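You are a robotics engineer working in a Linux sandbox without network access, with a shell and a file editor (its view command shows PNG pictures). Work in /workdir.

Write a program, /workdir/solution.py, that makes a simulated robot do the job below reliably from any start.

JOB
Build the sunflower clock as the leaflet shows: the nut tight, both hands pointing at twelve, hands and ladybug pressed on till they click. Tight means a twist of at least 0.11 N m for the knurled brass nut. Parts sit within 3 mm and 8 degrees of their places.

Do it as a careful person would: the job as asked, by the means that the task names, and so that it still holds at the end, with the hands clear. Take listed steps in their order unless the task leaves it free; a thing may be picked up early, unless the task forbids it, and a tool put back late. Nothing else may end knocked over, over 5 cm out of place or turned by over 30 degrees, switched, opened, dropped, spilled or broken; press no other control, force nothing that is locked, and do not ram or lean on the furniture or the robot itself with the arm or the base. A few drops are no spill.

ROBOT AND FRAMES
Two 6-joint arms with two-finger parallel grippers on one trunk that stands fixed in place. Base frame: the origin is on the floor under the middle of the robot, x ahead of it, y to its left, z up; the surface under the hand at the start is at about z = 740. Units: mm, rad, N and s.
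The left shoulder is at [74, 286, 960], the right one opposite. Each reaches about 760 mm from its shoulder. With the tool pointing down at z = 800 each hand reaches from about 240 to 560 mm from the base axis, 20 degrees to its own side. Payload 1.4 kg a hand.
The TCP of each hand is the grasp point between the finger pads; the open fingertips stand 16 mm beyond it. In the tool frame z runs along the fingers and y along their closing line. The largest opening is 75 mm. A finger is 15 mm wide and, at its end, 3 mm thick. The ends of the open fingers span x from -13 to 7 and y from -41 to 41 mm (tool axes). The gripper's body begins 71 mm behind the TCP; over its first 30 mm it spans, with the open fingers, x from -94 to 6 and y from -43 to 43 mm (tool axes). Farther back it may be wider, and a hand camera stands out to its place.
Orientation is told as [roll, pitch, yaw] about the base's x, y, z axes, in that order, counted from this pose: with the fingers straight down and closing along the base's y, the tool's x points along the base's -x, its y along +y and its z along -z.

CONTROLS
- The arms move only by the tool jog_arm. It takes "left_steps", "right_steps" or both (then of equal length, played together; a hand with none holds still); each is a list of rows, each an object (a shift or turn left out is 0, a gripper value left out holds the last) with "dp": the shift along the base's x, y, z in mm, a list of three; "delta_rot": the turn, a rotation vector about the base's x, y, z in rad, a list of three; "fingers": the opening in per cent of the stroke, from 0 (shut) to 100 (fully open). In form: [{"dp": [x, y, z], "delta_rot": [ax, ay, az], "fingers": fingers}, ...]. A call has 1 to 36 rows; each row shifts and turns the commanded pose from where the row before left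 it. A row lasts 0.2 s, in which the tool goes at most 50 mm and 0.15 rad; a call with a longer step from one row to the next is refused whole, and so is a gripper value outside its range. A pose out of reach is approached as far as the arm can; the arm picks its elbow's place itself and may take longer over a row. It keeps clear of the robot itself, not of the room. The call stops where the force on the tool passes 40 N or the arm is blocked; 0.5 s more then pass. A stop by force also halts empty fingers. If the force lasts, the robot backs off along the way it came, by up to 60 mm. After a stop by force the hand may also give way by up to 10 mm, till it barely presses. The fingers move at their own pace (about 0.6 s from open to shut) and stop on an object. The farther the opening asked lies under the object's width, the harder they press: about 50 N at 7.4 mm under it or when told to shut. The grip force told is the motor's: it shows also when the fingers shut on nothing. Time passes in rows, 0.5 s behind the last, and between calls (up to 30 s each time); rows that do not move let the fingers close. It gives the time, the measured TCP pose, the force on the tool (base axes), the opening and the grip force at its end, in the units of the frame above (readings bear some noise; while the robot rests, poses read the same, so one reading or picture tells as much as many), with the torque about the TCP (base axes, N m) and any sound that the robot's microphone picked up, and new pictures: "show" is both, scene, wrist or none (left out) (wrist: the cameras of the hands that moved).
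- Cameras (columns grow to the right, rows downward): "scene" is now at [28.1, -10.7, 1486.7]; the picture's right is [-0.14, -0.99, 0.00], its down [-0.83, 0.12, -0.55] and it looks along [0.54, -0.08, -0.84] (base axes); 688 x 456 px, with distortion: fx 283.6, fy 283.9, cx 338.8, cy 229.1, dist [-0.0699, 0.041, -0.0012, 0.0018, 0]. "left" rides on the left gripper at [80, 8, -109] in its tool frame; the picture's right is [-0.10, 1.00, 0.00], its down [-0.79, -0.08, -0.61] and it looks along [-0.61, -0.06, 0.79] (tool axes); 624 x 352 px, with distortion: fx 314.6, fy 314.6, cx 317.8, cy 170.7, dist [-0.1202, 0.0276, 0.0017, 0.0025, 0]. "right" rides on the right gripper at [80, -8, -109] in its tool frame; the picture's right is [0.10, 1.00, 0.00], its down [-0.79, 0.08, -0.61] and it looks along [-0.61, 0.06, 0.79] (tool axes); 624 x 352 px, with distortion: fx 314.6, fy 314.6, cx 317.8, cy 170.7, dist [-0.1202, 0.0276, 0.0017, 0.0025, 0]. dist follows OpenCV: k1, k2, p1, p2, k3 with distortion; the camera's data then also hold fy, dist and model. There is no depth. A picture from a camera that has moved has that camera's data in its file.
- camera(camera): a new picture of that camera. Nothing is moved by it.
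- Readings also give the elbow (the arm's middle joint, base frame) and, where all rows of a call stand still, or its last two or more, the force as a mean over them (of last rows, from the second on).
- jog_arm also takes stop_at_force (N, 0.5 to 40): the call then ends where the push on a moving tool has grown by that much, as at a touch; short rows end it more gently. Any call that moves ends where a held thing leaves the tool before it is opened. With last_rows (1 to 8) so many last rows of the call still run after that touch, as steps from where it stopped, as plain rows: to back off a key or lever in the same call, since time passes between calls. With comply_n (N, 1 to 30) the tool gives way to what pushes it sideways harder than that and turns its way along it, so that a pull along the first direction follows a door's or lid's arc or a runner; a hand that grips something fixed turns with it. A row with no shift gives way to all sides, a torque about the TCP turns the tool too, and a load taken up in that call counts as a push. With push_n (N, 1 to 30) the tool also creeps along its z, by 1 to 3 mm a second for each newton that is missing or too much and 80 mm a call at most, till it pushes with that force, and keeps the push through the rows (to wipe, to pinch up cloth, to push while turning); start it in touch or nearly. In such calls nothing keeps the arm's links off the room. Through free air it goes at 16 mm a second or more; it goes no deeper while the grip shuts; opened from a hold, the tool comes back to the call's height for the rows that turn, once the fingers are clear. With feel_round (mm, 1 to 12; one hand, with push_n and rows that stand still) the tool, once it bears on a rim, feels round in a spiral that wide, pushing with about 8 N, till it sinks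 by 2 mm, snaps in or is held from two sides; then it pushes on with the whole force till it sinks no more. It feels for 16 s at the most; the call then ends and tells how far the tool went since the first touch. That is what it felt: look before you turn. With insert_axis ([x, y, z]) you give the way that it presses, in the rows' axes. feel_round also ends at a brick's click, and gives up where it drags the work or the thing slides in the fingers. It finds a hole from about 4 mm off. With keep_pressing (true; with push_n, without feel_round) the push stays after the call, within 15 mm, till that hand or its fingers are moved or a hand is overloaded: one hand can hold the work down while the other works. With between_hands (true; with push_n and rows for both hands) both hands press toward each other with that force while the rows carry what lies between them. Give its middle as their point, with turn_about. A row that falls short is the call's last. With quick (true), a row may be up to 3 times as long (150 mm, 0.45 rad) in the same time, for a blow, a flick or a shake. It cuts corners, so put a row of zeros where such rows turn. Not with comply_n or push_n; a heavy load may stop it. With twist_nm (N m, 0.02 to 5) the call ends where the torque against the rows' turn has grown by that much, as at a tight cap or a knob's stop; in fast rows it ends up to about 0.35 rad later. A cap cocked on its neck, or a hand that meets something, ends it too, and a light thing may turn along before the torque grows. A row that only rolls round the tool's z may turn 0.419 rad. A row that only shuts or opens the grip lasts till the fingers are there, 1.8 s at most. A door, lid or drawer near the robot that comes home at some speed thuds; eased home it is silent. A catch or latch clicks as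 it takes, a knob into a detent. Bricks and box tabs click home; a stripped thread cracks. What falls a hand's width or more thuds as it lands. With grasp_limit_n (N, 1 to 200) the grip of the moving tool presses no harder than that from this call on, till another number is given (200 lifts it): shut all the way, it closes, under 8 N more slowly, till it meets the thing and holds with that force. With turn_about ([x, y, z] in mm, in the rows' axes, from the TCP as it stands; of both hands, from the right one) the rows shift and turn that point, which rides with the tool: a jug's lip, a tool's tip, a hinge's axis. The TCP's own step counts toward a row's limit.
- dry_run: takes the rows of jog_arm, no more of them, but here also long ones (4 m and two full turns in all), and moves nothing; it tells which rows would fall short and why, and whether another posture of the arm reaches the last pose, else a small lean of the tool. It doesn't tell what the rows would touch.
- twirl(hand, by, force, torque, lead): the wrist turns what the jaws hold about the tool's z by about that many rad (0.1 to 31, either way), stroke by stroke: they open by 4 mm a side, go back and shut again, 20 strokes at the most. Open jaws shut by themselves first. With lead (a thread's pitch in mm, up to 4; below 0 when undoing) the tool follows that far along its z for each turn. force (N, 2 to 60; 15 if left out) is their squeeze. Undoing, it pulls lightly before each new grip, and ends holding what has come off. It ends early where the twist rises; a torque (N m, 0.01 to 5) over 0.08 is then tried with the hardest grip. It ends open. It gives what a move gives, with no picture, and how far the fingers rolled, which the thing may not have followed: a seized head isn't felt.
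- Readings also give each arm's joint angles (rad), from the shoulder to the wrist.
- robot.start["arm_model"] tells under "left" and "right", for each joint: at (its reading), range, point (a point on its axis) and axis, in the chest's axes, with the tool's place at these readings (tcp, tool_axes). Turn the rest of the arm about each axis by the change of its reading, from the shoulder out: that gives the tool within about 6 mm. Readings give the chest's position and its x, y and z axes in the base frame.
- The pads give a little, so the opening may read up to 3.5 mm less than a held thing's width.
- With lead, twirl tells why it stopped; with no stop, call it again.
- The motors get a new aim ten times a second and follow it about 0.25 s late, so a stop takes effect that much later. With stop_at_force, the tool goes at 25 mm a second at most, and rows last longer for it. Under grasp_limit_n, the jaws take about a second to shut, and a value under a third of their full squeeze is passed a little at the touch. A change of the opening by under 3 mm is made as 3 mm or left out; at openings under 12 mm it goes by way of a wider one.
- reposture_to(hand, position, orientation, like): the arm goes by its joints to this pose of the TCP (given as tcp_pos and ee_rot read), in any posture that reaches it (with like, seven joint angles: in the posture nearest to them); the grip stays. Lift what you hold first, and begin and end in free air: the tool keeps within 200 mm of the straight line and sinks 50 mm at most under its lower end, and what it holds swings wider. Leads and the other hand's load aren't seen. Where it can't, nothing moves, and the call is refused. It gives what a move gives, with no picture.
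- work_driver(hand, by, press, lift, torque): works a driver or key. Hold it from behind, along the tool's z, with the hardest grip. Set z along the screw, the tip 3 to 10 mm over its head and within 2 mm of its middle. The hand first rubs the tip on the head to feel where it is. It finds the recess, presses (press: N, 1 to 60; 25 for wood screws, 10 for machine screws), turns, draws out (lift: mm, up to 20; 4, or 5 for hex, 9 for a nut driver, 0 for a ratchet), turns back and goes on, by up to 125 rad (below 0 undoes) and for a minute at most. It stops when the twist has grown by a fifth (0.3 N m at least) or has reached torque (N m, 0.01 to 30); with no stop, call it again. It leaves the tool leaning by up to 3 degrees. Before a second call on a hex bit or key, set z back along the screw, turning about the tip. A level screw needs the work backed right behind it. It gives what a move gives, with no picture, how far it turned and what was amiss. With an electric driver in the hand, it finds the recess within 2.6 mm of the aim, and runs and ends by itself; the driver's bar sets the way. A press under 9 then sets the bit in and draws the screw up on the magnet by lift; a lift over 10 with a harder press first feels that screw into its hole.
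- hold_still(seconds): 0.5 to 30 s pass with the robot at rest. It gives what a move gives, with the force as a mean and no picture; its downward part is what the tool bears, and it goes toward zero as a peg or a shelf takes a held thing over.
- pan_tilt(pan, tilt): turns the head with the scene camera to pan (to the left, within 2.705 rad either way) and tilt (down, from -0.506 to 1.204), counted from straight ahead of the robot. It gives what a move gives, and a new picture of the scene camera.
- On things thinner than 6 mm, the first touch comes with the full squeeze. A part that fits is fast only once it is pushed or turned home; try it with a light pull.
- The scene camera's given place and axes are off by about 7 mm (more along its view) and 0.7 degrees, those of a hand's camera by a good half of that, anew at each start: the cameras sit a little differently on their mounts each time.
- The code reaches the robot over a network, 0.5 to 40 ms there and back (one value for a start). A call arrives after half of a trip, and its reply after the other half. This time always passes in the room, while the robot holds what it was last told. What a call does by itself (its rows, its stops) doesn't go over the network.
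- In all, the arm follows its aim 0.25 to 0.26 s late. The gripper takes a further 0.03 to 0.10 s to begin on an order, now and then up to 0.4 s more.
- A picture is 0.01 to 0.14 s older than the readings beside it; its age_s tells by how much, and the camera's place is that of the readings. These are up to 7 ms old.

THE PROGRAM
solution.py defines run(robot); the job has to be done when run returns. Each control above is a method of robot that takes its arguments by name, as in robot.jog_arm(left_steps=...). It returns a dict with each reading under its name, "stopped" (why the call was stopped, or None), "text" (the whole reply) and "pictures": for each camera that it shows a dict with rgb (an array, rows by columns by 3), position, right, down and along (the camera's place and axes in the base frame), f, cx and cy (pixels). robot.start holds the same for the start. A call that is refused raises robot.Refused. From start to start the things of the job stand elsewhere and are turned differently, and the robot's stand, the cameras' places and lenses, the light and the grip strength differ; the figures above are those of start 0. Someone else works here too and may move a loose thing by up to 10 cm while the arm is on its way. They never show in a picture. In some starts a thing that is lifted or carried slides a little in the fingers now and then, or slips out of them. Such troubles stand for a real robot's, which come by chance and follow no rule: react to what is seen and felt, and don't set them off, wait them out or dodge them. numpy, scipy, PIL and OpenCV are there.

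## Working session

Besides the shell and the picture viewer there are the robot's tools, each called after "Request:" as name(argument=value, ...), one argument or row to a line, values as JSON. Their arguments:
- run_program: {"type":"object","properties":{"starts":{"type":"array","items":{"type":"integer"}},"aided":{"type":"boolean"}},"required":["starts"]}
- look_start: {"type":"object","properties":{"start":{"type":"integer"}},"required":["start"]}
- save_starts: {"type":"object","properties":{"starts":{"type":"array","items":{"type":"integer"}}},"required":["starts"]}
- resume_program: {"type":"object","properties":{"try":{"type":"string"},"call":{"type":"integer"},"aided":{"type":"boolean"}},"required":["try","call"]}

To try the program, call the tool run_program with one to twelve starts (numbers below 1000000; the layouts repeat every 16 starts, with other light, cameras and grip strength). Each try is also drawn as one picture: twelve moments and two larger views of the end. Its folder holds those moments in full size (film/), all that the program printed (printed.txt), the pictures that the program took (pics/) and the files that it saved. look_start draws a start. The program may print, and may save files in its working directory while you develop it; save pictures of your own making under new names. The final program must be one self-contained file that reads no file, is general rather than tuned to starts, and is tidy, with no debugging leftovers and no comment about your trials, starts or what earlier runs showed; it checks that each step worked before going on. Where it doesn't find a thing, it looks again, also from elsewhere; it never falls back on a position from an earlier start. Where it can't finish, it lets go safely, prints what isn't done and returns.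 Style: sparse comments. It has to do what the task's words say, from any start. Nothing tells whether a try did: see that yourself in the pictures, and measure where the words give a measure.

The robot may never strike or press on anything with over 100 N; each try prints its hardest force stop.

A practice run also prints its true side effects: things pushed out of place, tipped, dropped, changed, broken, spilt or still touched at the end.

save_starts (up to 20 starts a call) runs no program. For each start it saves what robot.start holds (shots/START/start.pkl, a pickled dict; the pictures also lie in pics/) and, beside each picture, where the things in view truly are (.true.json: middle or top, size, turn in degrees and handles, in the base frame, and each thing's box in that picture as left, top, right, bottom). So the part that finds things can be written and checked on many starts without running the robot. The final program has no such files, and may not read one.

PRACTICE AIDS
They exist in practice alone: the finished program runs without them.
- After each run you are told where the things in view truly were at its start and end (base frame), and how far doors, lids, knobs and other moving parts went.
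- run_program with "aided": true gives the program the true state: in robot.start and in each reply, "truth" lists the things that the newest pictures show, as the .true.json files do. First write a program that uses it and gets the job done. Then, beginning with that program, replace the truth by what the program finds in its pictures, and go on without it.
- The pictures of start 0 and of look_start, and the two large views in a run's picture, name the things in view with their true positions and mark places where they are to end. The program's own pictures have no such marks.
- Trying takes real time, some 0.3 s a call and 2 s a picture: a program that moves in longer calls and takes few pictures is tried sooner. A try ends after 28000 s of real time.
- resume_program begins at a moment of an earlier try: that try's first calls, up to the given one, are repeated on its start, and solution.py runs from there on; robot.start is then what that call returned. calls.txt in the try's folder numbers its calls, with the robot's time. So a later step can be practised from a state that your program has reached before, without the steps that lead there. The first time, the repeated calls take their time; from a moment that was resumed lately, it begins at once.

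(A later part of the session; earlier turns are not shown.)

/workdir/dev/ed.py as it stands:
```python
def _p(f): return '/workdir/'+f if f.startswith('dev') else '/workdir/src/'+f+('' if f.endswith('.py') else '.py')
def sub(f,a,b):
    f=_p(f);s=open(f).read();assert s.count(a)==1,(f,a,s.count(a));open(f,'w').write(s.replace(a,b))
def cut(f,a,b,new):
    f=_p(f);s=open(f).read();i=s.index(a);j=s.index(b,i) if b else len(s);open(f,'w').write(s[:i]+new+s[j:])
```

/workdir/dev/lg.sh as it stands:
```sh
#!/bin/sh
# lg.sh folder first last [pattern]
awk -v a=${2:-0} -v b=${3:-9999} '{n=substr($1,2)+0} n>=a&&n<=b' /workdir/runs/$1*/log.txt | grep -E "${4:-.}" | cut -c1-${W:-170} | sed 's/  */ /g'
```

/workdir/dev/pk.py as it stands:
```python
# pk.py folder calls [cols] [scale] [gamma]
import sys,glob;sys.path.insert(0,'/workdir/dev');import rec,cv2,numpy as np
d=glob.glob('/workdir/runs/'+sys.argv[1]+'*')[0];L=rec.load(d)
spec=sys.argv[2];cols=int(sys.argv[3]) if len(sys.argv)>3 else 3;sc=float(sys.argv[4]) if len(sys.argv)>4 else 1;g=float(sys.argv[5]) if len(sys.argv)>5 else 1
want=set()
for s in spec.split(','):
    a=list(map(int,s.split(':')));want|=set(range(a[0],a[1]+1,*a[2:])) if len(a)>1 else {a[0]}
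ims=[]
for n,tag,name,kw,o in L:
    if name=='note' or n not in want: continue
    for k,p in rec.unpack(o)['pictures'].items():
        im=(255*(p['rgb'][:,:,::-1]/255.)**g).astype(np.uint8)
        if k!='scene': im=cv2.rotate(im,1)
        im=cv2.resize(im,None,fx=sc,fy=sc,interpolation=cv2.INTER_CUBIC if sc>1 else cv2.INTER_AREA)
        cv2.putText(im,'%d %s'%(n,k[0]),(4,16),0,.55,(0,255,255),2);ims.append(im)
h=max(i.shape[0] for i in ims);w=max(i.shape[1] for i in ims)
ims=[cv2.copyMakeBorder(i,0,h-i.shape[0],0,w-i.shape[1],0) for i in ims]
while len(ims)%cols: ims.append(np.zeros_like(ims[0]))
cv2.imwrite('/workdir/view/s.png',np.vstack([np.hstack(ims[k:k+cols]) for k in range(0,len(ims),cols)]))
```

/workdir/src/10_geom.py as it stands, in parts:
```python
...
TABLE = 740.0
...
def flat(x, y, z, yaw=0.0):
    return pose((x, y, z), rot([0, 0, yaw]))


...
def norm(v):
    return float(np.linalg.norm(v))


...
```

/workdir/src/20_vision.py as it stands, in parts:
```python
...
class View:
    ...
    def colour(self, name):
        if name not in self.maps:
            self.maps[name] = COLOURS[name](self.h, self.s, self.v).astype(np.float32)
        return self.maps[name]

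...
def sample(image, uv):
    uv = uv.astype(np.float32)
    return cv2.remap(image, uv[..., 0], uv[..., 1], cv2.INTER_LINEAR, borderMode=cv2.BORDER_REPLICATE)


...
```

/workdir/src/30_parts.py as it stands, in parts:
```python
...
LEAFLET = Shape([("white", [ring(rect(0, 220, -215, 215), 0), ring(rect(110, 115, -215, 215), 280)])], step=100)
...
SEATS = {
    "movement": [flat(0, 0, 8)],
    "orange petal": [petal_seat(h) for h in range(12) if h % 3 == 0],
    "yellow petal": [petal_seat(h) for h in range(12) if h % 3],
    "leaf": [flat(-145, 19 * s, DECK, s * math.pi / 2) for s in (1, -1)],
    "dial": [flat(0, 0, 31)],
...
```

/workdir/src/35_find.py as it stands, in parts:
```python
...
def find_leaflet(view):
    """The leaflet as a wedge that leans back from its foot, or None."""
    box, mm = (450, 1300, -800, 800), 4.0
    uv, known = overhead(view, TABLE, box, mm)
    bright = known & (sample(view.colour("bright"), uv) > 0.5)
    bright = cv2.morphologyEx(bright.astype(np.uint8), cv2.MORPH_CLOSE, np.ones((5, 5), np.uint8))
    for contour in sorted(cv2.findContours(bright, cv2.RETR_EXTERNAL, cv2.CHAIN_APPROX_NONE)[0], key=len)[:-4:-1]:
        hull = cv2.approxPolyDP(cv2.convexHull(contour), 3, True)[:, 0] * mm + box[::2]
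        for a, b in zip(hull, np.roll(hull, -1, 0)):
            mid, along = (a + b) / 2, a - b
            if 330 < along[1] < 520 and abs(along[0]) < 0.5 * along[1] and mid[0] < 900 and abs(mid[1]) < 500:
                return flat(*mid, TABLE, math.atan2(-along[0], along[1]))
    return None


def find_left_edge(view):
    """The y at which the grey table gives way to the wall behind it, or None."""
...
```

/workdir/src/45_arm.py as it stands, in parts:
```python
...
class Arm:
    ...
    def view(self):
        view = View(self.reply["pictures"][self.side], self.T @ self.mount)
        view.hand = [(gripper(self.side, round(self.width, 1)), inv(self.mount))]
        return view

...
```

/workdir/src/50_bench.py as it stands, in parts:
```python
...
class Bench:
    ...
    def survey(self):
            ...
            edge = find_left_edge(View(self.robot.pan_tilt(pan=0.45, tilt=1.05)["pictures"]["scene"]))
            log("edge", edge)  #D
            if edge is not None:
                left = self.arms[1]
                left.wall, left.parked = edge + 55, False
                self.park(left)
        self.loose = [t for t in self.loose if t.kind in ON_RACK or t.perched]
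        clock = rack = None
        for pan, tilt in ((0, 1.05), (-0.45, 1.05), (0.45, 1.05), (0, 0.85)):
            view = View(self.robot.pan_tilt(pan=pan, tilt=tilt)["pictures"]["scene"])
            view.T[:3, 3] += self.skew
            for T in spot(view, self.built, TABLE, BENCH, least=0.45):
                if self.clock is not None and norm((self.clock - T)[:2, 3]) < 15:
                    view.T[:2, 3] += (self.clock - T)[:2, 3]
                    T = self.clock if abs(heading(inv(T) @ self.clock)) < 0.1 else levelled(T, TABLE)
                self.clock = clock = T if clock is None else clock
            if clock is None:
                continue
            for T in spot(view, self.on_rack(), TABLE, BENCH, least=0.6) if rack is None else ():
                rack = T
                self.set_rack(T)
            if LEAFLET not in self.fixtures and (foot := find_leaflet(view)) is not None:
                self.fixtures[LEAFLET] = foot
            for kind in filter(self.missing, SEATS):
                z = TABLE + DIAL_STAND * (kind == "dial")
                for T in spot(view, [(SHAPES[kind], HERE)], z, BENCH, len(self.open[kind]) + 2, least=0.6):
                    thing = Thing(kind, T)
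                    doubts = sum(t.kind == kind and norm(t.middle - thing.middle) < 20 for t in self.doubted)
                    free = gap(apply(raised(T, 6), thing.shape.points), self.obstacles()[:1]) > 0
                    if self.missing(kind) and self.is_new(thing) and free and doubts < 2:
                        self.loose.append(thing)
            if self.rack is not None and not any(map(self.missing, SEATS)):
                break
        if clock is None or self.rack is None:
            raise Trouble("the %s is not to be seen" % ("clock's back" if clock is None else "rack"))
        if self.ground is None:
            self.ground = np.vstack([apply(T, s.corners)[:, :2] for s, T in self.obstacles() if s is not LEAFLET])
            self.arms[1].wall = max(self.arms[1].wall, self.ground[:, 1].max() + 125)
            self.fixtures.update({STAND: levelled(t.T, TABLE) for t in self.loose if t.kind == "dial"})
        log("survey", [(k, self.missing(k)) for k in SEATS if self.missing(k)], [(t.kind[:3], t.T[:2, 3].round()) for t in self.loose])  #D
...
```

View /workdir/view/s.png

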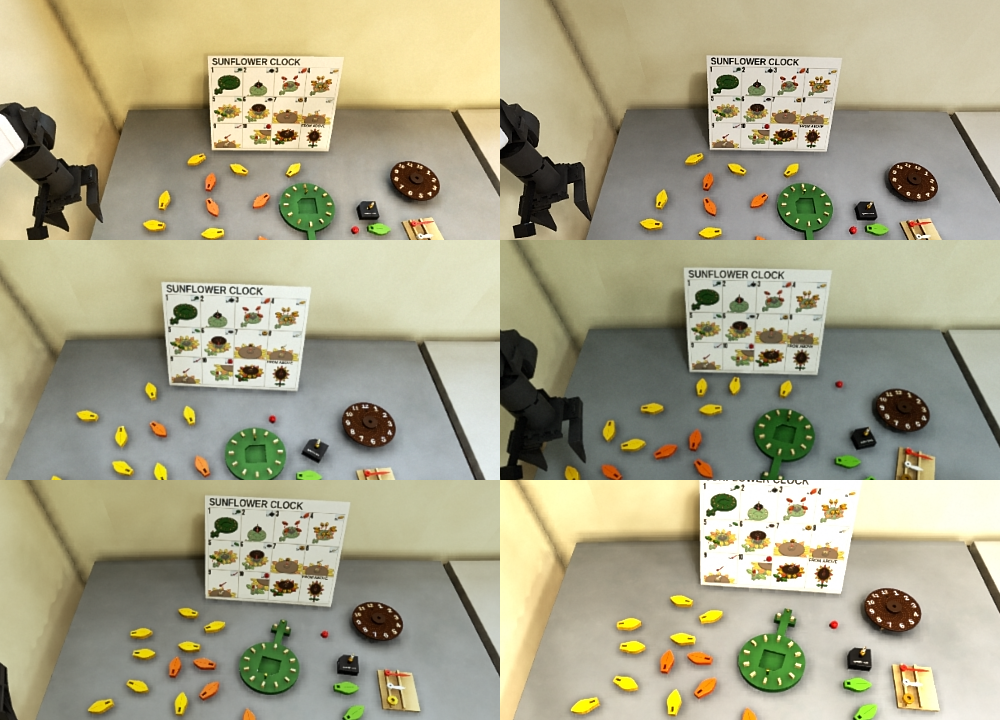

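```bash
cd /workdir && cat > /tmp/e.py <<'E'
exec(open('/workdir/dev/ed.py').read())
cut('35_find','''    bright = known & (sample(view.colour("bright")''','''    return None


def find_left''','''    for level in (1.3, 1.2, 1.1, 1.4):
        paper = known & (sample(view.s, uv) < 0.24) & (sample(view.v, uv) > level)
        paper = cv2.morphologyEx(paper.astype(np.uint8), cv2.MORPH_CLOSE, np.ones((5, 5), np.uint8))
        for contour in sorted(cv2.findContours(paper, cv2.RETR_EXTERNAL, cv2.CHAIN_APPROX_NONE)[0], key=len)[:-4:-1]:
            hull = cv2.approxPolyDP(cv2.convexHull(contour), 3, True)[:, 0] * mm + box[::2]
            for a, b in zip(hull, np.roll(hull, -1, 0)):
                mid, along = (a + b) / 2, a - b
                if 395 < norm(along) < 445 and abs(along[0]) < 0.5 * along[1] and 500 < mid[0] < 900 and abs(mid[1]) < 400:
                    return flat(*mid, TABLE, math.atan2(-along[0], along[1]))
''')
sub('50_bench','for pan, tilt in ((0, 1.05), (-0.45, 1.05), (0.45, 1.05), (0, 0.85)):','for pan, tilt, least in ((0, 1.05, 0.65), (-0.45, 1.05, 0.58), (0.45, 1.05, 0.58), (0, 0.85, 0.45)):')
sub('50_bench','BENCH, least=0.6) if rack is None','BENCH, least=least) if rack is None')
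sub('50_bench','if self.rack is not None and not any(map(self.missing, SEATS)):','if self.rack is not None and LEAFLET in self.fixtures and not any(map(self.missing, SEATS)):')
E
python /tmp/e.py; dev/lg.sh 041_start72 427 450 | grep -v 'settled [oyl]'; dev/lg.sh 041_start72 500 604 | grep -v 'settled [oy]'; python dev/pk.py 041_start72 536,541,570,575,588,591,593,602 4 0.55 0.8
```

```text
[427] clock 0.84 317 [ 0.7 -0.4 1.2 0.3 -0.1 -0.1]
[427] settled dial 0.94 161 [ 0. -0.7 1.5 -0.2 0.3 0.3]
[427] PLAN nut [ 367.4 -378.5] ('right', 0.0, 1.05) seat [0. 0.] via None
[428] rack 0.92 0.29 z 742.5 [ 7.7 9.4 2.5 -0.3 -0.2 -3.8]
[428] nut 0.92 90 [-0.1 -0.1 0. 0. -0. 0.1]
[429] nut 0.95 90 [-0.7 -0.4 -0. -0. -0. -1.3]
[430] miss [-0.6 -1.3 -0.7 0.1 0.1 0. ]
[431] nut 0.59 44 [ 0.6 0.9 0. -0.1 0. -0.2]
[432] clock 0.71 468 [-2. -0.9 -1.3 -0.2 0.2 -0.1]
[432] nut 0.76 57 [ 0.1 0.1 0.2 0.3 -0.2 -0.2]
[432] nut 0.76 57 [-0.1 -0.2 0.7 0.1 -0.1 -0.8]
[432] nut 0.75 56 [ 0.5 0.8 0.4 9.7 -5.6 -0.2]
[432] nut 0.77 62 [-0.3 -0.6 -0. -8.6 4.9 -0.4]
[432] over [ 1.5 -0.9 49.5 -0.3 -0.7 0.1]
[433] clock 0.68 429 [-1.1 0.7 -0.2 0. 0.1 0.1]
[433] nut 0.81 60 [ 0.1 0. 0.4 0.5 -0.4 -0.2]
[433] nut 0.81 60 [-0.3 -0.8 1.6 -0.1 -0. -0.5]
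[433] nut 0.81 61 [ 0.6 0.8 0.6 10.2 -6. -0.1]
[433] nut 0.80 65 [-0.3 -0.6 0.1 -8.4 4.7 -0.3]
[433] hover [ 1.1 -0.7 31.8 -0. -0.3 -0.1]
[434] clock 0.68 410 [-0.3 0.2 0.1 0. 0.1 -0. ]
[434] nut 0.88 66 [ 0.1 0. 0.4 0.6 -0.4 -0.1]
[434] hover [ 0.6 -0.6 22.6 -0.3 -0.1 -0.1]
[436] aimed [0. 0.] [-1. -1.5 16.6 -0.7 0.4 -0.1]
[443] aimed [0. 0.] [-2.5 -3. 12.2 -0.7 0.6 -0.1]
[445] landed None [-1.9 -3.5 8.9] [-1.6 -2.7 7.6 -0.5 0.3 -0. ] [-0.9, 0.2, 6.4] 
[448] clock 0.67 329 [ 3.8 -1.3 1.1 -0.3 -0.1 -0.3]
[448] settled nut 0.40 87 [ 0.5 0. 1.6 -0.2 1. -0. ]
[503] stroke 37.7 0.03 [ 4.7 -1.7 2.3]
[506] clock 0.64 311 [ 0.6 -0.2 -0.4 -0.2 -0.2 0.1]
[506] settled nut 0.44 88 [ 0.3 0.2 -4.3 -0.4 0.1 0. ]
[509] stop 38.1 -0.04 stopped in row 5 (right hand):
[510] slow 38.08 0.122 lead 0.033
[514] twist [16.6 13.5 16.5 8.5 10.5] 
[515] slow 38.21 0.113 lead 0.040
[519] twist [26.5 23.5 17.5 15.5 14.5] 
[522] PLAN hour hand [ 417.6 -358.3] ('right', 0.0, 0) seat [0. 0.] via None
[523] rack 0.82 0.43 z 743.2 [-1.6 3.4 0.8 -0.1 0.1 0.3]
[523] hour hand 0.90 90 [-0. -0. 0. -0. -0. 0.1]
[524] hour hand 1.00 90 [-1.4 -0.4 -0. -0. 0. -0.2]
[525] miss [-0.3 0.6 -0.3 0.1 -0.1 -0.1]
[526] hour hand 0.64 43 [-0.1 -0.1 -0. 0. 0.4 0.9]
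[527] clock 0.77 379 [-1.5 0.2 1.6 -0.2 -0.4 -0.6]
[527] hour hand 0.66 44 [-0.1 -0. 0.1 -0. 0.1 0.2]
[527] hour hand 0.66 44 [-0.6 -0. 0.8 -0. 0.4 0.1]
[527] hour hand 0.66 44 [ 0.8 -0. 0.3 -0. -11.1 0.2]
[527] hour hand 0.67 46 [-1. -0. 0.1 -0. 11.4 0.2]
[527] over [ 1.5 2.7 35.8 0.4 0.4 0.6]
[528] clock 0.76 362 [-1.3 0. -0.1 -0. -0. 0.2]
[528] hour hand 0.61 40 [-0.2 -0. 0.1 0. -0.1 0.2]
[528] hour hand 0.61 40 [-1. -0. 1.2 0. 0.3 0.1]
[528] hour hand 0.62 38 [ 0.7 0. 0.3 0. -11.2 0.1]
[528] hour hand 0.62 41 [-1.1 -0. 0.1 0. 11. 0.2]
[528] hover [ 0.3 -0.1 23.8 0.3 0.3 0.2]
[533] aimed [0. 0.] [-0.6 0.2 16.1 -0.1 0.7 -0.2]
[537] landed None [-1.2 0.6 9.8] [-1.7 0.1 2.9 -0.4 1.1 -0.1] [0.2, 0.7, 6.2] 
[538] press 12 [0.1, 0.5, 11.6] [-0.1 -0.9 -1.1]
[539] press 17 [1.1, 0.6, 14.0] snap [-0.1 -0.9 -2.6]
[542] clock 0.80 381 [-0.3 -0. 1. 0.1 -0.1 0.4]
[542] settled hour hand 0.74 87 [ 0.2 0.1 0.1 -0.1 -0.5 0.3]
[542] PLAN minute hand [ 457.5 -336.6] ('right', 0.0, 0) seat [0. 0.] via None
[543] rack 0.85 0.51 z 743.3 [ 0.2 1.3 0.1 0. -0.1 0. ]
[543] minute hand 0.97 123 [-0. 0. 0. -0. -0. -0.]
[544] minute hand 0.96 105 [-1.3 -0.3 -0. 0. 0.1 -0.2]
[545] miss [ 0. 0.5 -1. -0.1 0. -0.2]
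[546] minute hand 0.87 73 [-0.7 -0.1 -0. 0.1 0.2 1. ]
[547] clock 0.78 401 [ 1.8 -0.2 -0.3 -0. 0. -0.3]
[547] minute hand 0.90 76 [ 0. 0.1 0. 0. 0.2 -0.2]
[547] over [-2.7 1.3 29.2 0.4 0.1 0.3]
[548] clock 0.79 369 [-1.6 0.5 -1. -0. -0.1 0.2]
[548] minute hand 0.89 75 [ 0.2 0. -0. -0. 0.1 -0. ]
[548] hover [ 2.6 0.3 16.3 0.2 -0.1 -0.2]
[554] aimed [0. 0.] [ 0.6 1.6 9.2 -0.1 0.8 -0.1]
[556] aimed [0. 0.] [ 0.5 1.7 9.4 -0.2 0.9 -0.1]
[558] aimed [0. 0.] [ 0.6 1.5 9.5 -0.1 0.8 -0.1]
[560] landed 6.799999999999997 [0.6 1.7 9.3] [ 0.5 1.5 8.8 -0. 0.8 -0.1] [-0.7, -0.3, 5.7] 
[562] clock 0.80 384 [ 0.4 0.2 0.7 0. -0. -0.1]
[562] minute hand 0.87 73 [ 0.1 0. 0.1 -0. -0.4 -0.1]
[562] hover [-0. -1. 12.3 0. 0.4 -0.1]
[567] aimed [0. 0.] [ 0.1 -0.8 6.3 -0.4 0.5 -0.2]
[570] landed None [ 0.1 -0.2 5.8] [-0.3 -0.8 1.1 -0.5 0.6 -0.2] [2.0, 0.8, 4.8] 
[571] press 12 [-0.2, 0.0, 11.0] [-0.4 -0.4 -1.8]
[572] press 17 [-0.1, 0.0, 12.5] [-0.4 -0.6 -2.2]
[573] press 23 [-1.8, 0.3, 16.7] snap [-0.5 -0.8 -3.9]
[576] clock 0.78 383 [-0.2 0.3 -0.7 0.6 0.2 0.4]
[576] settled minute hand 0.88 114 [ 0.1 0.2 0.1 0. -0.2 -0.5]
[576] PLAN ladybug [ 584.8 -202.7] ('right', 0.13, 3.14) seat [-172. 0.] via None
[577] ladybug 0.00 0 [ 0. 0. 0. -0. -0. -0.]
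[577] ladybug 0.67 36 [-0.1 0. -0. -0. 0. -4.5]
[577] ladybug 0.64 35 [ 0. -0. -0. 0. -0. 0.6]
[577] PLAN ladybug [ 600.6 -197.5] ('right', -0.35, -0.55) seat [-172. 0.] via [ 370. -260.]
[578] ladybug 1.00 46 [-1.7 -0.9 -0. 0. -0. -7.3]
[579] ladybug 0.85 39 [-0.3 1. -0. 0. -0. 6.5]
[582] miss [ 0.2 -1.8 2.1 -0.3 0.1 0.1]
[583] ladybug 0.68 19 [ 1.9 -1.1 0.1 0. 0. 0. ]
[584] ladybug 0.65 18 [-0. 0.1 0. -0. -0. 0. ]
[584] ladybug 0.64 18 [-0.4 0.3 0.4 -0. -0.1 -0. ]
[584] ladybug 0.57 15 [-0.2 0. -0.3 -1.7 -2.8 -0. ]
[584] ladybug 0.65 20 [-0.1 0.2 -0.1 1.8 2.9 -0.1]
[587] ladybug 1.00 46 [-2.3 0.2 -0. 0. 0. -9.2]
[587] PLAN ladybug [ 365.9 -262.7] ('right', 0.0, 3.14) seat [-172. 0.] via None
[588] ladybug 0.77 40 [ 2. -0.1 -0. 0. 0. 10.5]
[588] ladybug 0.71 37 [-0.3 0.5 -0. 0. -0. -0.8]
[588] ladybug 0.80 42 [-0.3 -0.3 -0. -0. 0. 5.2]
[589] ladybug 0.61 32 [ 1.1 1.6 -0. 0. 0. -6. ]
[590] miss [ 0.2 -0.5 -0.6 -0.1 -0. -0.4]
[591] ladybug 0.22 8 [-0.2 0.1 0. 0. 0. 0.5]
[592] clock 0.69 192 [ 1.9 -0.4 0.7 0.5 0.4 -0.2]
[592] ladybug 0.57 21 [-0.2 0.3 -0. 0. 0.1 0.8]
[592] ladybug 0.63 24 [-2.2 -0.2 -1.3 -0. 7.4 2.7]
[592] ladybug 0.46 18 [-0.2 0.3 0.1 0. 3. 1.2]
[592] ladybug 0.59 23 [-0.5 -0. 0. -0. -0.6 1.8]
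[592] over [-0.2 0.7 28.4 -0.6 -0.2 0.2]
[593] clock 0.70 186 [-1. -0.3 -0.5 -0. 0.1 0. ]
[593] ladybug 0.59 22 [-0.2 0.4 0. 0. 0.1 1.2]
[593] ladybug 0.73 27 [-1.3 -0. -0.6 0. 4.1 3.5]
[593] ladybug 0.54 21 [-0.4 0.4 0.1 0. 4.1 0.9]
[593] ladybug 0.67 26 [-0.3 -0. -0. -0. -0.5 2.1]
[593] hover [ 1.5 -0.3 13.9 -0.2 -0.1 -0.3]
[595] aimed [0. 0.] [-0.2 0.1 6.8 -0.6 0.3 -0.3]
[598] landed None [0.1 0.8 6.5] [-0.4 0.3 0.9 -0.7 0.4 -0.3] [1.4, 0.7, 8.4] 
[599] press 12 [0.4, 0.2, 11.5] [-0.7 0. -0.9]
[600] press 17 [-0.1, -0.3, 13.7] snap [-1.3 0.2 -2.4]
[603] clock 0.62 176 [-1.2 1.1 0.9 -0.1 -0.2 0.3]
[603] settled ladybug 0.61 69 [ 0.2 0.6 -0. -0. 0.2 2.6]
```

View /workdir/view/s.png

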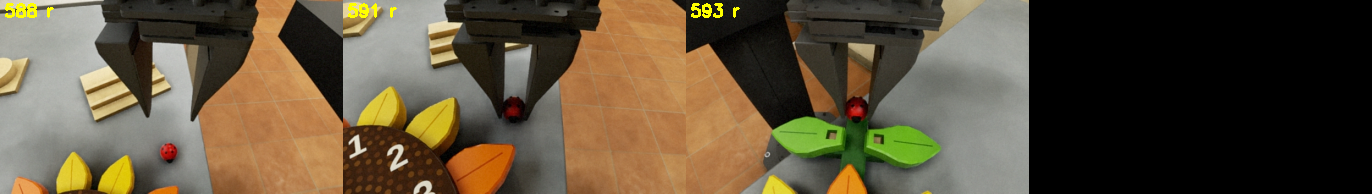

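```bash
cd /workdir && ls && cat build.sh && wc -l src/* && ls runs | tail -5
```

```text
build.sh
dev
old
pics
runs
shots
solution.py
src
start0
view
#!/bin/sh
# usage: build.sh [dev file to append]; without one, the final program
cd /workdir
if [ -n "$1" ]; then cat src/[0-9]*.py $1 > solution.py; else cat src/[0-9]*.py | grep -v '#D$' > solution.py; fi
   113 src/10_geom.py
   297 src/20_vision.py
    32 src/25_hand.py
   141 src/30_parts.py
   128 src/35_find.py
    65 src/40_kin.py
   207 src/45_arm.py
   286 src/50_bench.py
   219 src/60_plan.py
   374 src/70_hands.py
   222 src/80_job.py
  2084 total
042_start87
042_start88
042_start89
042_start90
042_start91
```

```bash
cd /workdir && cat src/10_geom* src/20_vision* 
```

```text
import cmath
import collections
import contextlib
import functools
import itertools
import math

import cv2
import numpy as np
from scipy.optimize import least_squares, linear_sum_assignment
from scipy.spatial import ConvexHull
from scipy.spatial.transform import Rotation

TABLE = 740.0
DOWN = np.diag([-1.0, 1.0, -1.0])
UP = np.array([0.0, 0.0, 1.0])
HERE = np.eye(4)


# ---------------------------------------------------------------- geometry

def rot(v):
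    return cv2.Rodrigues(np.asarray(v, float))[0]


def rotvec(R):
    return Rotation.from_matrix(R).as_rotvec()


def pose(p=(0, 0, 0), R=None):
    T = np.eye(4)
    T[:3, 3] = p
    if R is not None:
        T[:3, :3] = R
    return T


def flat(x, y, z, yaw=0.0):
    return pose((x, y, z), rot([0, 0, yaw]))


def raised(T, h):
    return pose(T[:3, 3] + UP * h, T[:3, :3])


def levelled(T, z):
    return flat(T[0, 3], T[1, 3], z, heading(T))


def inv(T):
    return pose(-T[:3, :3].T @ T[:3, 3], T[:3, :3].T)


def apply(T, P):
    return np.asarray(P, float) @ T[:3, :3].T + T[:3, 3]


def twist(x):
    return pose(x[:3], rot(x[3:]))


def untwist(T):
    return np.r_[T[:3, 3], rotvec(T[:3, :3])]


def heading(T):
    return math.atan2(T[1, 0], T[0, 0])


def lean(T):
    return math.acos(min(1.0, max(-1.0, T[2, 2])))


def wrap(a):
    return (a + math.pi) % (2 * math.pi) - math.pi


def norm(v):
    return float(np.linalg.norm(v))


def unit(v):
    return v / (np.linalg.norm(v, axis=-1, keepdims=True) + 1e-12)


def circle(r, n=24, at=(0, 0)):
    a = np.arange(n) * 2 * math.pi / n
    return np.c_[np.cos(a), np.sin(a)] * r + at


def rect(x0, x1, y0, y1):
    return np.array([[x0, y0], [x1, y0], [x1, y1], [x0, y1]], float)


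def turned(outline, a):
    return outline @ rot([0, 0, a])[:2, :2].T


def inset(outline, d):
    e = unit(np.roll(outline, -1, 0) - outline)
    n1 = np.c_[-e[:, 1], e[:, 0]]
    n0 = np.roll(n1, 1, 0)
    return outline + d * (n0 + n1) / (1 + (n0 * n1).sum(1))[:, None]


def ring(outline, z):
    return np.c_[outline, np.full(len(outline), float(z))]


def prism(outline, z0, z1, bevel=0.0):
    if not bevel:
        return [ring(outline, z0), ring(outline, z1)]
    return [ring(outline, z0), ring(outline, z1 - bevel), ring(inset(outline, bevel), z1)]


# ---------------------------------------------------------------- pictures

def ramp(x, a, b):
    return np.clip((x - a) / (b - a), 0, 1)


def band(x, a, b, c, d):
    return ramp(x, a, b) * ramp(x, d, c)


# Membership in a colour class by hue, saturation and value (the table's value is 1).
COLOURS = {
    "green": lambda h, s, v: band(h, 72, 88, 150, 170) * ramp(s, 0.2, 0.45) * ramp(v, 0.05, 0.12),
    "leaf": lambda h, s, v: band(h, 66, 78, 112, 125) * ramp(s, 0.3, 0.6) * ramp(v, 0.15, 0.3),
    "yellow": lambda h, s, v: band(h, 30, 38, 62, 75) * ramp(s, 0.35, 0.65) * ramp(v, 0.3, 0.5),
    "orange": lambda h, s, v: band(h, 4, 11, 30, 42) * ramp(s, 0.35, 0.65) * ramp(v, 0.3, 0.5),
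    "red": lambda h, s, v: band(h, -30, -15, 10, 22) * ramp(s, 0.35, 0.6) * ramp(v, 0.25, 0.45),
    "wood": lambda h, s, v: band(h, 10, 22, 55, 80) * ramp(s, 0.1, 0.22) * ramp(v, 0.3, 0.55),
    "brass": lambda h, s, v: band(h, 15, 25, 58, 70) * ramp(s, 0.6, 0.8) * ramp(v, 0.2, 0.35),
    "pin": lambda h, s, v: band(h, 10, 20, 60, 76) * ramp(s, 0.4, 0.65),
    "brown": lambda h, s, v: band(h, -25, -8, 35, 50) * ramp(s, 0.18, 0.42) * ramp(v, 1.35, 1.0),
    "white": lambda h, s, v: ramp(s, 0.38, 0.18) * ramp(v, 0.6, 1.0),
    "black": lambda h, s, v: ramp(v, 0.75, 0.4),
    "dark": lambda h, s, v: ramp(np.log(v + 0.03), -0.2, -1.75),
    "bright": lambda h, s, v: ramp(s, 0.3, 0.18) * ramp(v, 1.2, 1.4),
    "table": lambda h, s, v: ramp(s, 0.3, 0.18) * ramp(v, 0.4, 0.6),
}
# A channel that is clipped was brighter still; the bright things here are warm in colour.
CLIPPED = np.array([0.2, 0.1, 0.0], np.float32)


class View:
    """A picture with its lens and the camera's pose T in the room."""

    def __init__(self, pic, T=None):
        self.K = np.array([[pic["f"], 0, pic["cx"]], [0, pic["fy"], pic["cy"]], [0, 0, 1]])
        self.dist = np.array(pic["dist"], float)
        given = pose(pic["position"], np.array([pic["right"], pic["down"], pic["along"]]).T)
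        self.T = given if T is None else T
        self.raw = pic["rgb"]
        self.size = np.array(self.raw.shape[1::-1])
        rgb = self.raw.astype(np.float32)
        few = rgb[::3, ::3].reshape(-1, 3)
        top = few.max(1)
        grey = (top - few.min(1) < 0.24 * top) & (top > 70) & (top < 225)
        table = np.median(few[grey], axis=0) if grey.sum() > 300 else np.array([135.0, 132.0, 128.0])
        rgb *= 1 + ramp(rgb, 245, 255) * CLIPPED
        self.rgb = cv2.GaussianBlur(rgb / table.astype(np.float32), (0, 0), 0.6)
        h, self.s, self.v = cv2.split(cv2.cvtColor(self.rgb, cv2.COLOR_RGB2HSV))
        self.h = np.where(h > 270, h - 360, h)
        self.maps, self.hand = {}, []

    def colour(self, name):
        if name not in self.maps:
            self.maps[name] = COLOURS[name](self.h, self.s, self.v).astype(np.float32)
        return self.maps[name]

    def pixels(self, X):
        """Pixels of points given in the camera's frame."""
        k1, k2, p1, p2, k3 = self.dist
        z = np.maximum(X[..., 2], 1.0)
        x, y = np.clip(X[..., 0] / z, -3, 3), np.clip(X[..., 1] / z, -3, 3)
        r = x * x + y * y
        g = 1 + r * (k1 + r * (k2 + r * k3))
        u = x * g + 2 * p1 * x * y + p2 * (r + 2 * x * x)
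        w = y * g + 2 * p2 * x * y + p1 * (r + 2 * y * y)
        return np.stack([u * self.K[0, 0] + self.K[0, 2], w * self.K[1, 1] + self.K[1, 2]], -1)

    def project(self, P):
        return self.pixels(apply(inv(self.T), P))

    def rays(self, uv):
        """Directions in the camera's frame, with a depth of 1."""
        uv = np.asarray(uv, float).reshape(-1, 1, 2)
        xy = cv2.undistortPointsIter(uv, self.K, self.dist, None, None, (1, 12, 0)).reshape(-1, 2)
        return np.c_[xy, np.ones(len(xy))]

    def onto(self, uv, z):
        d = self.rays(uv) @ self.T[:3, :3].T
        return self.T[:3, 3] + d * ((z - self.T[2, 3]) / np.minimum(d[:, 2], -1e-3))[:, None]

    def masked(self):
        """Where the camera's own gripper fills the picture."""
        mask = np.zeros(self.v.shape, np.uint8)
        for shape, T in self.hand:
            X = apply(T, shape.points)
            for k in range(len(shape.colours)):
                mine = X[(shape.solid == k) & (np.hypot(X[:, 0], X[:, 1]) < 1.7 * X[:, 2])]
                if len(mine):
                    cv2.fillConvexPoly(mask, cv2.convexHull(self.pixels(mine).round().astype(np.int32)), 1)
        return cv2.dilate(mask, np.ones((7, 7), np.uint8))

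    def within(self, uv, margin=0):
        return ((uv >= margin) & (uv <= self.size - 1 - margin)).all(-1)


def sample(image, uv):
    uv = uv.astype(np.float32)
    return cv2.remap(image, uv[..., 0], uv[..., 1], cv2.INTER_LINEAR, borderMode=cv2.BORDER_REPLICATE)


class Shape:
    """Solids as (colour, rings from bottom to top), and holes as (colour, outline, colour inside)."""

    def __init__(self, solids, holes=(), step=2.0):
        self.colours = [c for c, _ in solids]
        self.corners = np.vstack([r for _, rings in solids for r in rings])
        self.blocks = [np.vstack(rings) for _, rings in solids]
        self.rims = [rim for _, rim, _ in holes]
        self.radius, self.top = np.linalg.norm(self.corners[:, :2], axis=1).max(), self.corners[:, 2].max()
        self.middle = (self.blocks[0].max(0) + self.blocks[0].min(0)) / 2
        self.bound = np.linalg.norm(self.corners - self.middle, axis=1).max()
        self.planes, self.balls, edges = [], [], []
        for k, (_, rings) in enumerate(solids):
            pts = np.vstack(rings)
            eq = ConvexHull(pts).equations
            self.planes.append(eq[np.unique(eq.round(3), axis=0, return_index=True)[1]])
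            mid = (pts.max(0) + pts.min(0)) / 2
            self.balls.append((mid, np.linalg.norm(pts - mid, axis=1).max()))
            nxt = [np.roll(r, -1, 0) for r in rings]
            sides = [unit(np.cross(b1 - a0, b0 - a1) * -1) for a0, a1, b0, b1 in zip(rings, nxt, rings[1:], nxt[1:])]
            sides = [s * np.sign((s * (r - r.mean(0))).sum()) for s, r in zip(sides, rings)]
            caps = [np.tile(unit(np.cross(r, n).sum(0)) * sign, (len(r), 1))
                    for r, n, sign in ((rings[0], nxt[0], -1), (rings[-1], nxt[-1], 1))]
            faces = [caps[0]] + sides + [caps[1]]
            for i, r in enumerate(rings):
                edges += [(*e, k, -1) for e in zip(r, nxt[i], faces[i], faces[i + 1])]
            for i, s in enumerate(sides):
                edges += [(*e, k, -1) for e in zip(rings[i], rings[i + 1], np.roll(s, 1, 0), s)]
        self.walls, self.starts = np.vstack(self.planes), np.cumsum([0] + [len(p) for p in self.planes[:-1]])
        self.holes = [(c, inner) for c, _, inner in holes]
        for j, (_, rim, _) in enumerate(holes):
            nxt = np.roll(rim, -1, 0)
            up = unit(np.cross(rim, nxt).sum(0))
            edges += [(a, b, up, np.cross(up, unit(b - a)), -1, j) for a, b in zip(rim, nxt)]
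        a, b, n1, n2, solid, hole = (np.array(x) for x in zip(*edges))
        self.a, self.b = a, b
        count = np.maximum(1, np.round(np.linalg.norm(b - a, axis=1) / step)).astype(int)
        self.edge = np.repeat(np.arange(len(a)), count)
        self.t = np.concatenate([(np.arange(n) + 0.5) / n for n in count])[:, None]
        e = self.edge
        self.points = a[e] + (b - a)[e] * self.t
        self.along = unit(b - a)[e]
        self.weight = np.minimum(1.0, np.linalg.norm(b - a, axis=1) / step)[e]
        self.n1, self.n2, self.solid, self.hole = n1[e], n2[e], solid[e], hole[e]


def cast(rays, things, skip=None):
    """Depth and colour of what rays from the camera meet first; things are (shape, pose in the camera)."""
    depth = np.full(len(rays), np.inf)
    colour = np.full(len(rays), "", dtype="U8")
    length = (rays * rays).sum(1)
    for i, (shape, T) in enumerate(things):
        m = apply(T, shape.middle)
        if (m @ m - (rays @ m) ** 2 / length).min() > shape.bound ** 2:
            continue
        o, d = inv(T)[:3, 3], rays @ T[:3, :3]
        for k, (eq, (mid, radius)) in enumerate(zip(shape.planes, shape.balls)):
            m = mid - o
            near = m @ m - (d @ m) ** 2 / length < radius ** 2
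            if i == 0 and skip is not None:
                near &= skip != k
            idx = np.flatnonzero(near)
            if not len(idx):
                continue
            slope = d[idx] @ eq[:, :3].T
            t = -(eq[:, :3] @ o + eq[:, 3]) / np.where(np.abs(slope) < 1e-9, 1e-9, slope)
            enter = np.where(slope < -1e-9, t, -np.inf).max(1)
            leave = np.where(slope >= -1e-9, t, np.inf).min(1)
            hit = (enter < leave) & (enter > 0) & (enter < depth[idx])
            depth[idx[hit]] = enter[hit]
            colour[idx[hit]] = shape.colours[k]
    return depth, colour


def outline(view, shape, T, others, margin=2.5):
    """Visible outline samples of a shape at T (camera frame): indices, outward normals, colours within and without."""
    sight = inv(T)[:3, 3] - shape.points
    f1, f2 = (shape.n1 * sight).sum(1), (shape.n2 * sight).sum(1)
    idx = np.flatnonzero(np.where(shape.hole < 0, f1 * f2 < 0, f1 > 0.25 * np.linalg.norm(sight, axis=1)))
    X = apply(T, shape.points[idx])
    uv = view.pixels(X)
    keep = view.within(uv, 4) & (X[:, 2] > 20)
    idx, X, uv = idx[keep], X[keep], uv[keep]
    if not len(idx):
        return idx, uv, np.array([], "U8"), np.array([], "U8"), np.zeros(0)
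    tangent = view.pixels(X + 0.5 * shape.along[idx] @ T[:3, :3].T) - uv
    span = np.linalg.norm(tangent, axis=1)
    normal = unit(np.c_[tangent[:, 1], -tangent[:, 0]])
    hole = shape.hole[idx]
    out = np.where(hole[:, None] < 0, shape.n1[idx] + shape.n2[idx], shape.n2[idx])
    normal *= np.sign(((view.pixels(X + 0.5 * out @ T[:3, :3].T) - uv) * normal).sum(1))[:, None]
    inner = np.array([shape.colours[s] if h < 0 else shape.holes[h][0] for s, h in zip(shape.solid[idx], hole)], "U8")
    things = [(shape, T)] + list(others)
    skip = shape.solid[idx]
    depth, colour = cast(view.rays(np.r_[uv - margin * normal, uv + margin * normal]), things, np.r_[skip, skip])
    (d_in, d_out), (c_in, outer) = np.split(depth, 2), np.split(colour, 2)
    slack = X[:, 2] - 2.5 * margin * X[:, 2] / view.K[0, 0]
    outer = np.where(hole < 0, outer, np.array([shape.holes[h][1] if h >= 0 else "" for h in hole], "U8"))
    keep = ((d_in > slack) | ((c_in == inner) & (hole < 0))) & (d_out > slack) & (outer != inner)
    weight = shape.weight[idx] * np.minimum(1.0, span * 2 * X[:, 2] / view.K[0, 0]) ** 2
    return idx[keep], normal[keep], inner[keep], outer[keep], weight[keep]


def edges_near(view, uv, normal, inner, outer, reach):
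    """Offset along each normal to the nearest edge with the right colour within, and its strength."""
    s = np.arange(-reach - 3, reach + 3.01, 0.5)
    grid = uv[:, None] + s[None, :, None] * normal[:, None]
    member = np.zeros(grid.shape[:2], np.float32)
    for name in set(inner):
        rows = inner == name
        member[rows] = sample(view.colour({"black": "dark"}.get(name, name)), grid[rows])
    rgb = sample(view.rgb, grid)
    dark = outer == "hole"
    member[dark] = rgb[dark].max(2) / np.maximum(rgb[dark].max((1, 2)), 0.2)[:, None]
    drop = (member[:, 2:-10] + member[:, 4:-8] - member[:, 8:-4] - member[:, 10:-2]) / 2
    k = (drop * np.exp(-0.25 * (s[6:-6] / reach) ** 2)).argmax(1)
    n = np.arange(len(uv))
    strength, k = drop[n, k], k + 6
    within, without = rgb[n, k - 5], rgb[n, k + 5]
    # Judged across the part's own colour, its shading doesn't shift the edge.
    own = unit(within)
    vivid = ~dark & ~np.isin(inner, ("black", "brown", "white")) & ~np.isin(outer, ("black", "brown"))
    axis = without - within
    axis -= own * (own * axis).sum(1, keepdims=True) * np.where(vivid & (inner != "wood"), 0.85, 0.0)[:, None]
    line = (rgb * unit(axis)[:, None]).sum(2)
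    slope = np.pad(line[:, 2:] - line[:, :-2], ((0, 0), (1, 1)))
    window = k[:, None] + np.arange(-4, 5)
    j = window[n, slope[n[:, None], window].argmax(1)]
    a, b, c = slope[n, j - 1], slope[n, j], slope[n, j + 1]
    offset = s[j] + 0.5 * np.clip(0.5 * (a - c) / np.minimum(a - 2 * b + c, -1e-6), -1, 1)
    return offset, ramp(strength, 0.15, 0.5) * ramp(b, 0.01, 0.04)


class Fit:
    """A pose, how many outline samples should show at it, and how many of them do."""

    def __init__(self, T, total=0.0, count=0.0):
        self.T, self.total, self.count, self.share = T, total, count, count / max(total, 1e-9)

    def good(self, share=0.6, count=20):
        return self.share >= share and self.count >= count


def fit(view, parts, T, sigma, others=(), reaches=(8, 5, 3, 2, 2)):
    """Refines the pose T (camera frame) of a group of (shape, pose in the group) on its outlines.

    sigma is the doubt about the prior pose, in the group's own axes. Others may hide parts of it."""
    prior = T
    firm = 1 / np.asarray(sigma, float) ** 2
    P = drawn = None
    for reach in reaches:
        if P is None or np.abs(view.pixels(apply(T, P)) - drawn).mean() > 1.0:
            found = []
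            for i, (shape, at) in enumerate(parts):
                rest = [(s, T @ a) for j, (s, a) in enumerate(parts) if j != i] + list(others)
                idx, normal, inner, outer, weight = outline(view, shape, T @ at, rest)
                found.append((apply(at, shape.points[idx]), normal, inner, outer, weight))
            P, normal, inner, outer, weight = (np.concatenate(x) for x in zip(*found))
            if len(P) < 6:
                return Fit(T)
            drawn = view.pixels(apply(T, P))
        uv = view.pixels(apply(T, P))
        offset, strength = edges_near(view, uv, normal, inner, outer, reach)
        goal = (uv * normal).sum(1) + offset
        for scale in np.maximum(0.5, reach * np.array([0.6, 0.4, 0.25, 0.2])):
            here = (view.pixels(apply(T, P)) * normal).sum(1)
            J = np.stack([((view.pixels(apply(T @ twist(d), P)) * normal).sum(1) - here) / d.sum()
                          for d in np.diag([1e-2] * 3 + [1e-4] * 3)], 1)
            miss = goal - here
            w = weight * strength / (1 + (miss / scale) ** 2) ** 2 / max(1.0, scale) ** 2
            H = J.T @ (J * w[:, None])
            T = T @ twist(np.linalg.solve(H + np.diag(firm), J.T @ (w * miss) - firm * untwist(inv(prior) @ T)))
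    return Fit(T, weight.sum(), weight[(np.abs(miss) < 1.2) & (strength > 0.3)].sum())


def refine(view, parts, T, sigma, others=(), reaches=(8, 5, 3, 2, 2)):
    """As fit, with all poses in the room and the camera's own gripper in the way."""
    eye = inv(view.T)
    found = fit(view, parts, eye @ T, sigma, view.hand + [(s, eye @ U) for s, U in others], reaches)
    found.T = view.T @ found.T
    return found


def gap(points, things):
    """The least distance of points from things, given as (shape, pose); at most 30."""
    least = 30.0
    for shape, T in things:
        P = (points - T[:3, 3]) @ T[:3, :3]
        P = P[(np.hypot(P[:, 0], P[:, 1]) < shape.radius + least) & (P[:, 2] < shape.top + least)]
        if len(P):
            out = P @ shape.walls[:, :3].T + shape.walls[:, 3]
            least = min(least, np.maximum.reduceat(out, shape.starts, axis=1).min())
    return least
```

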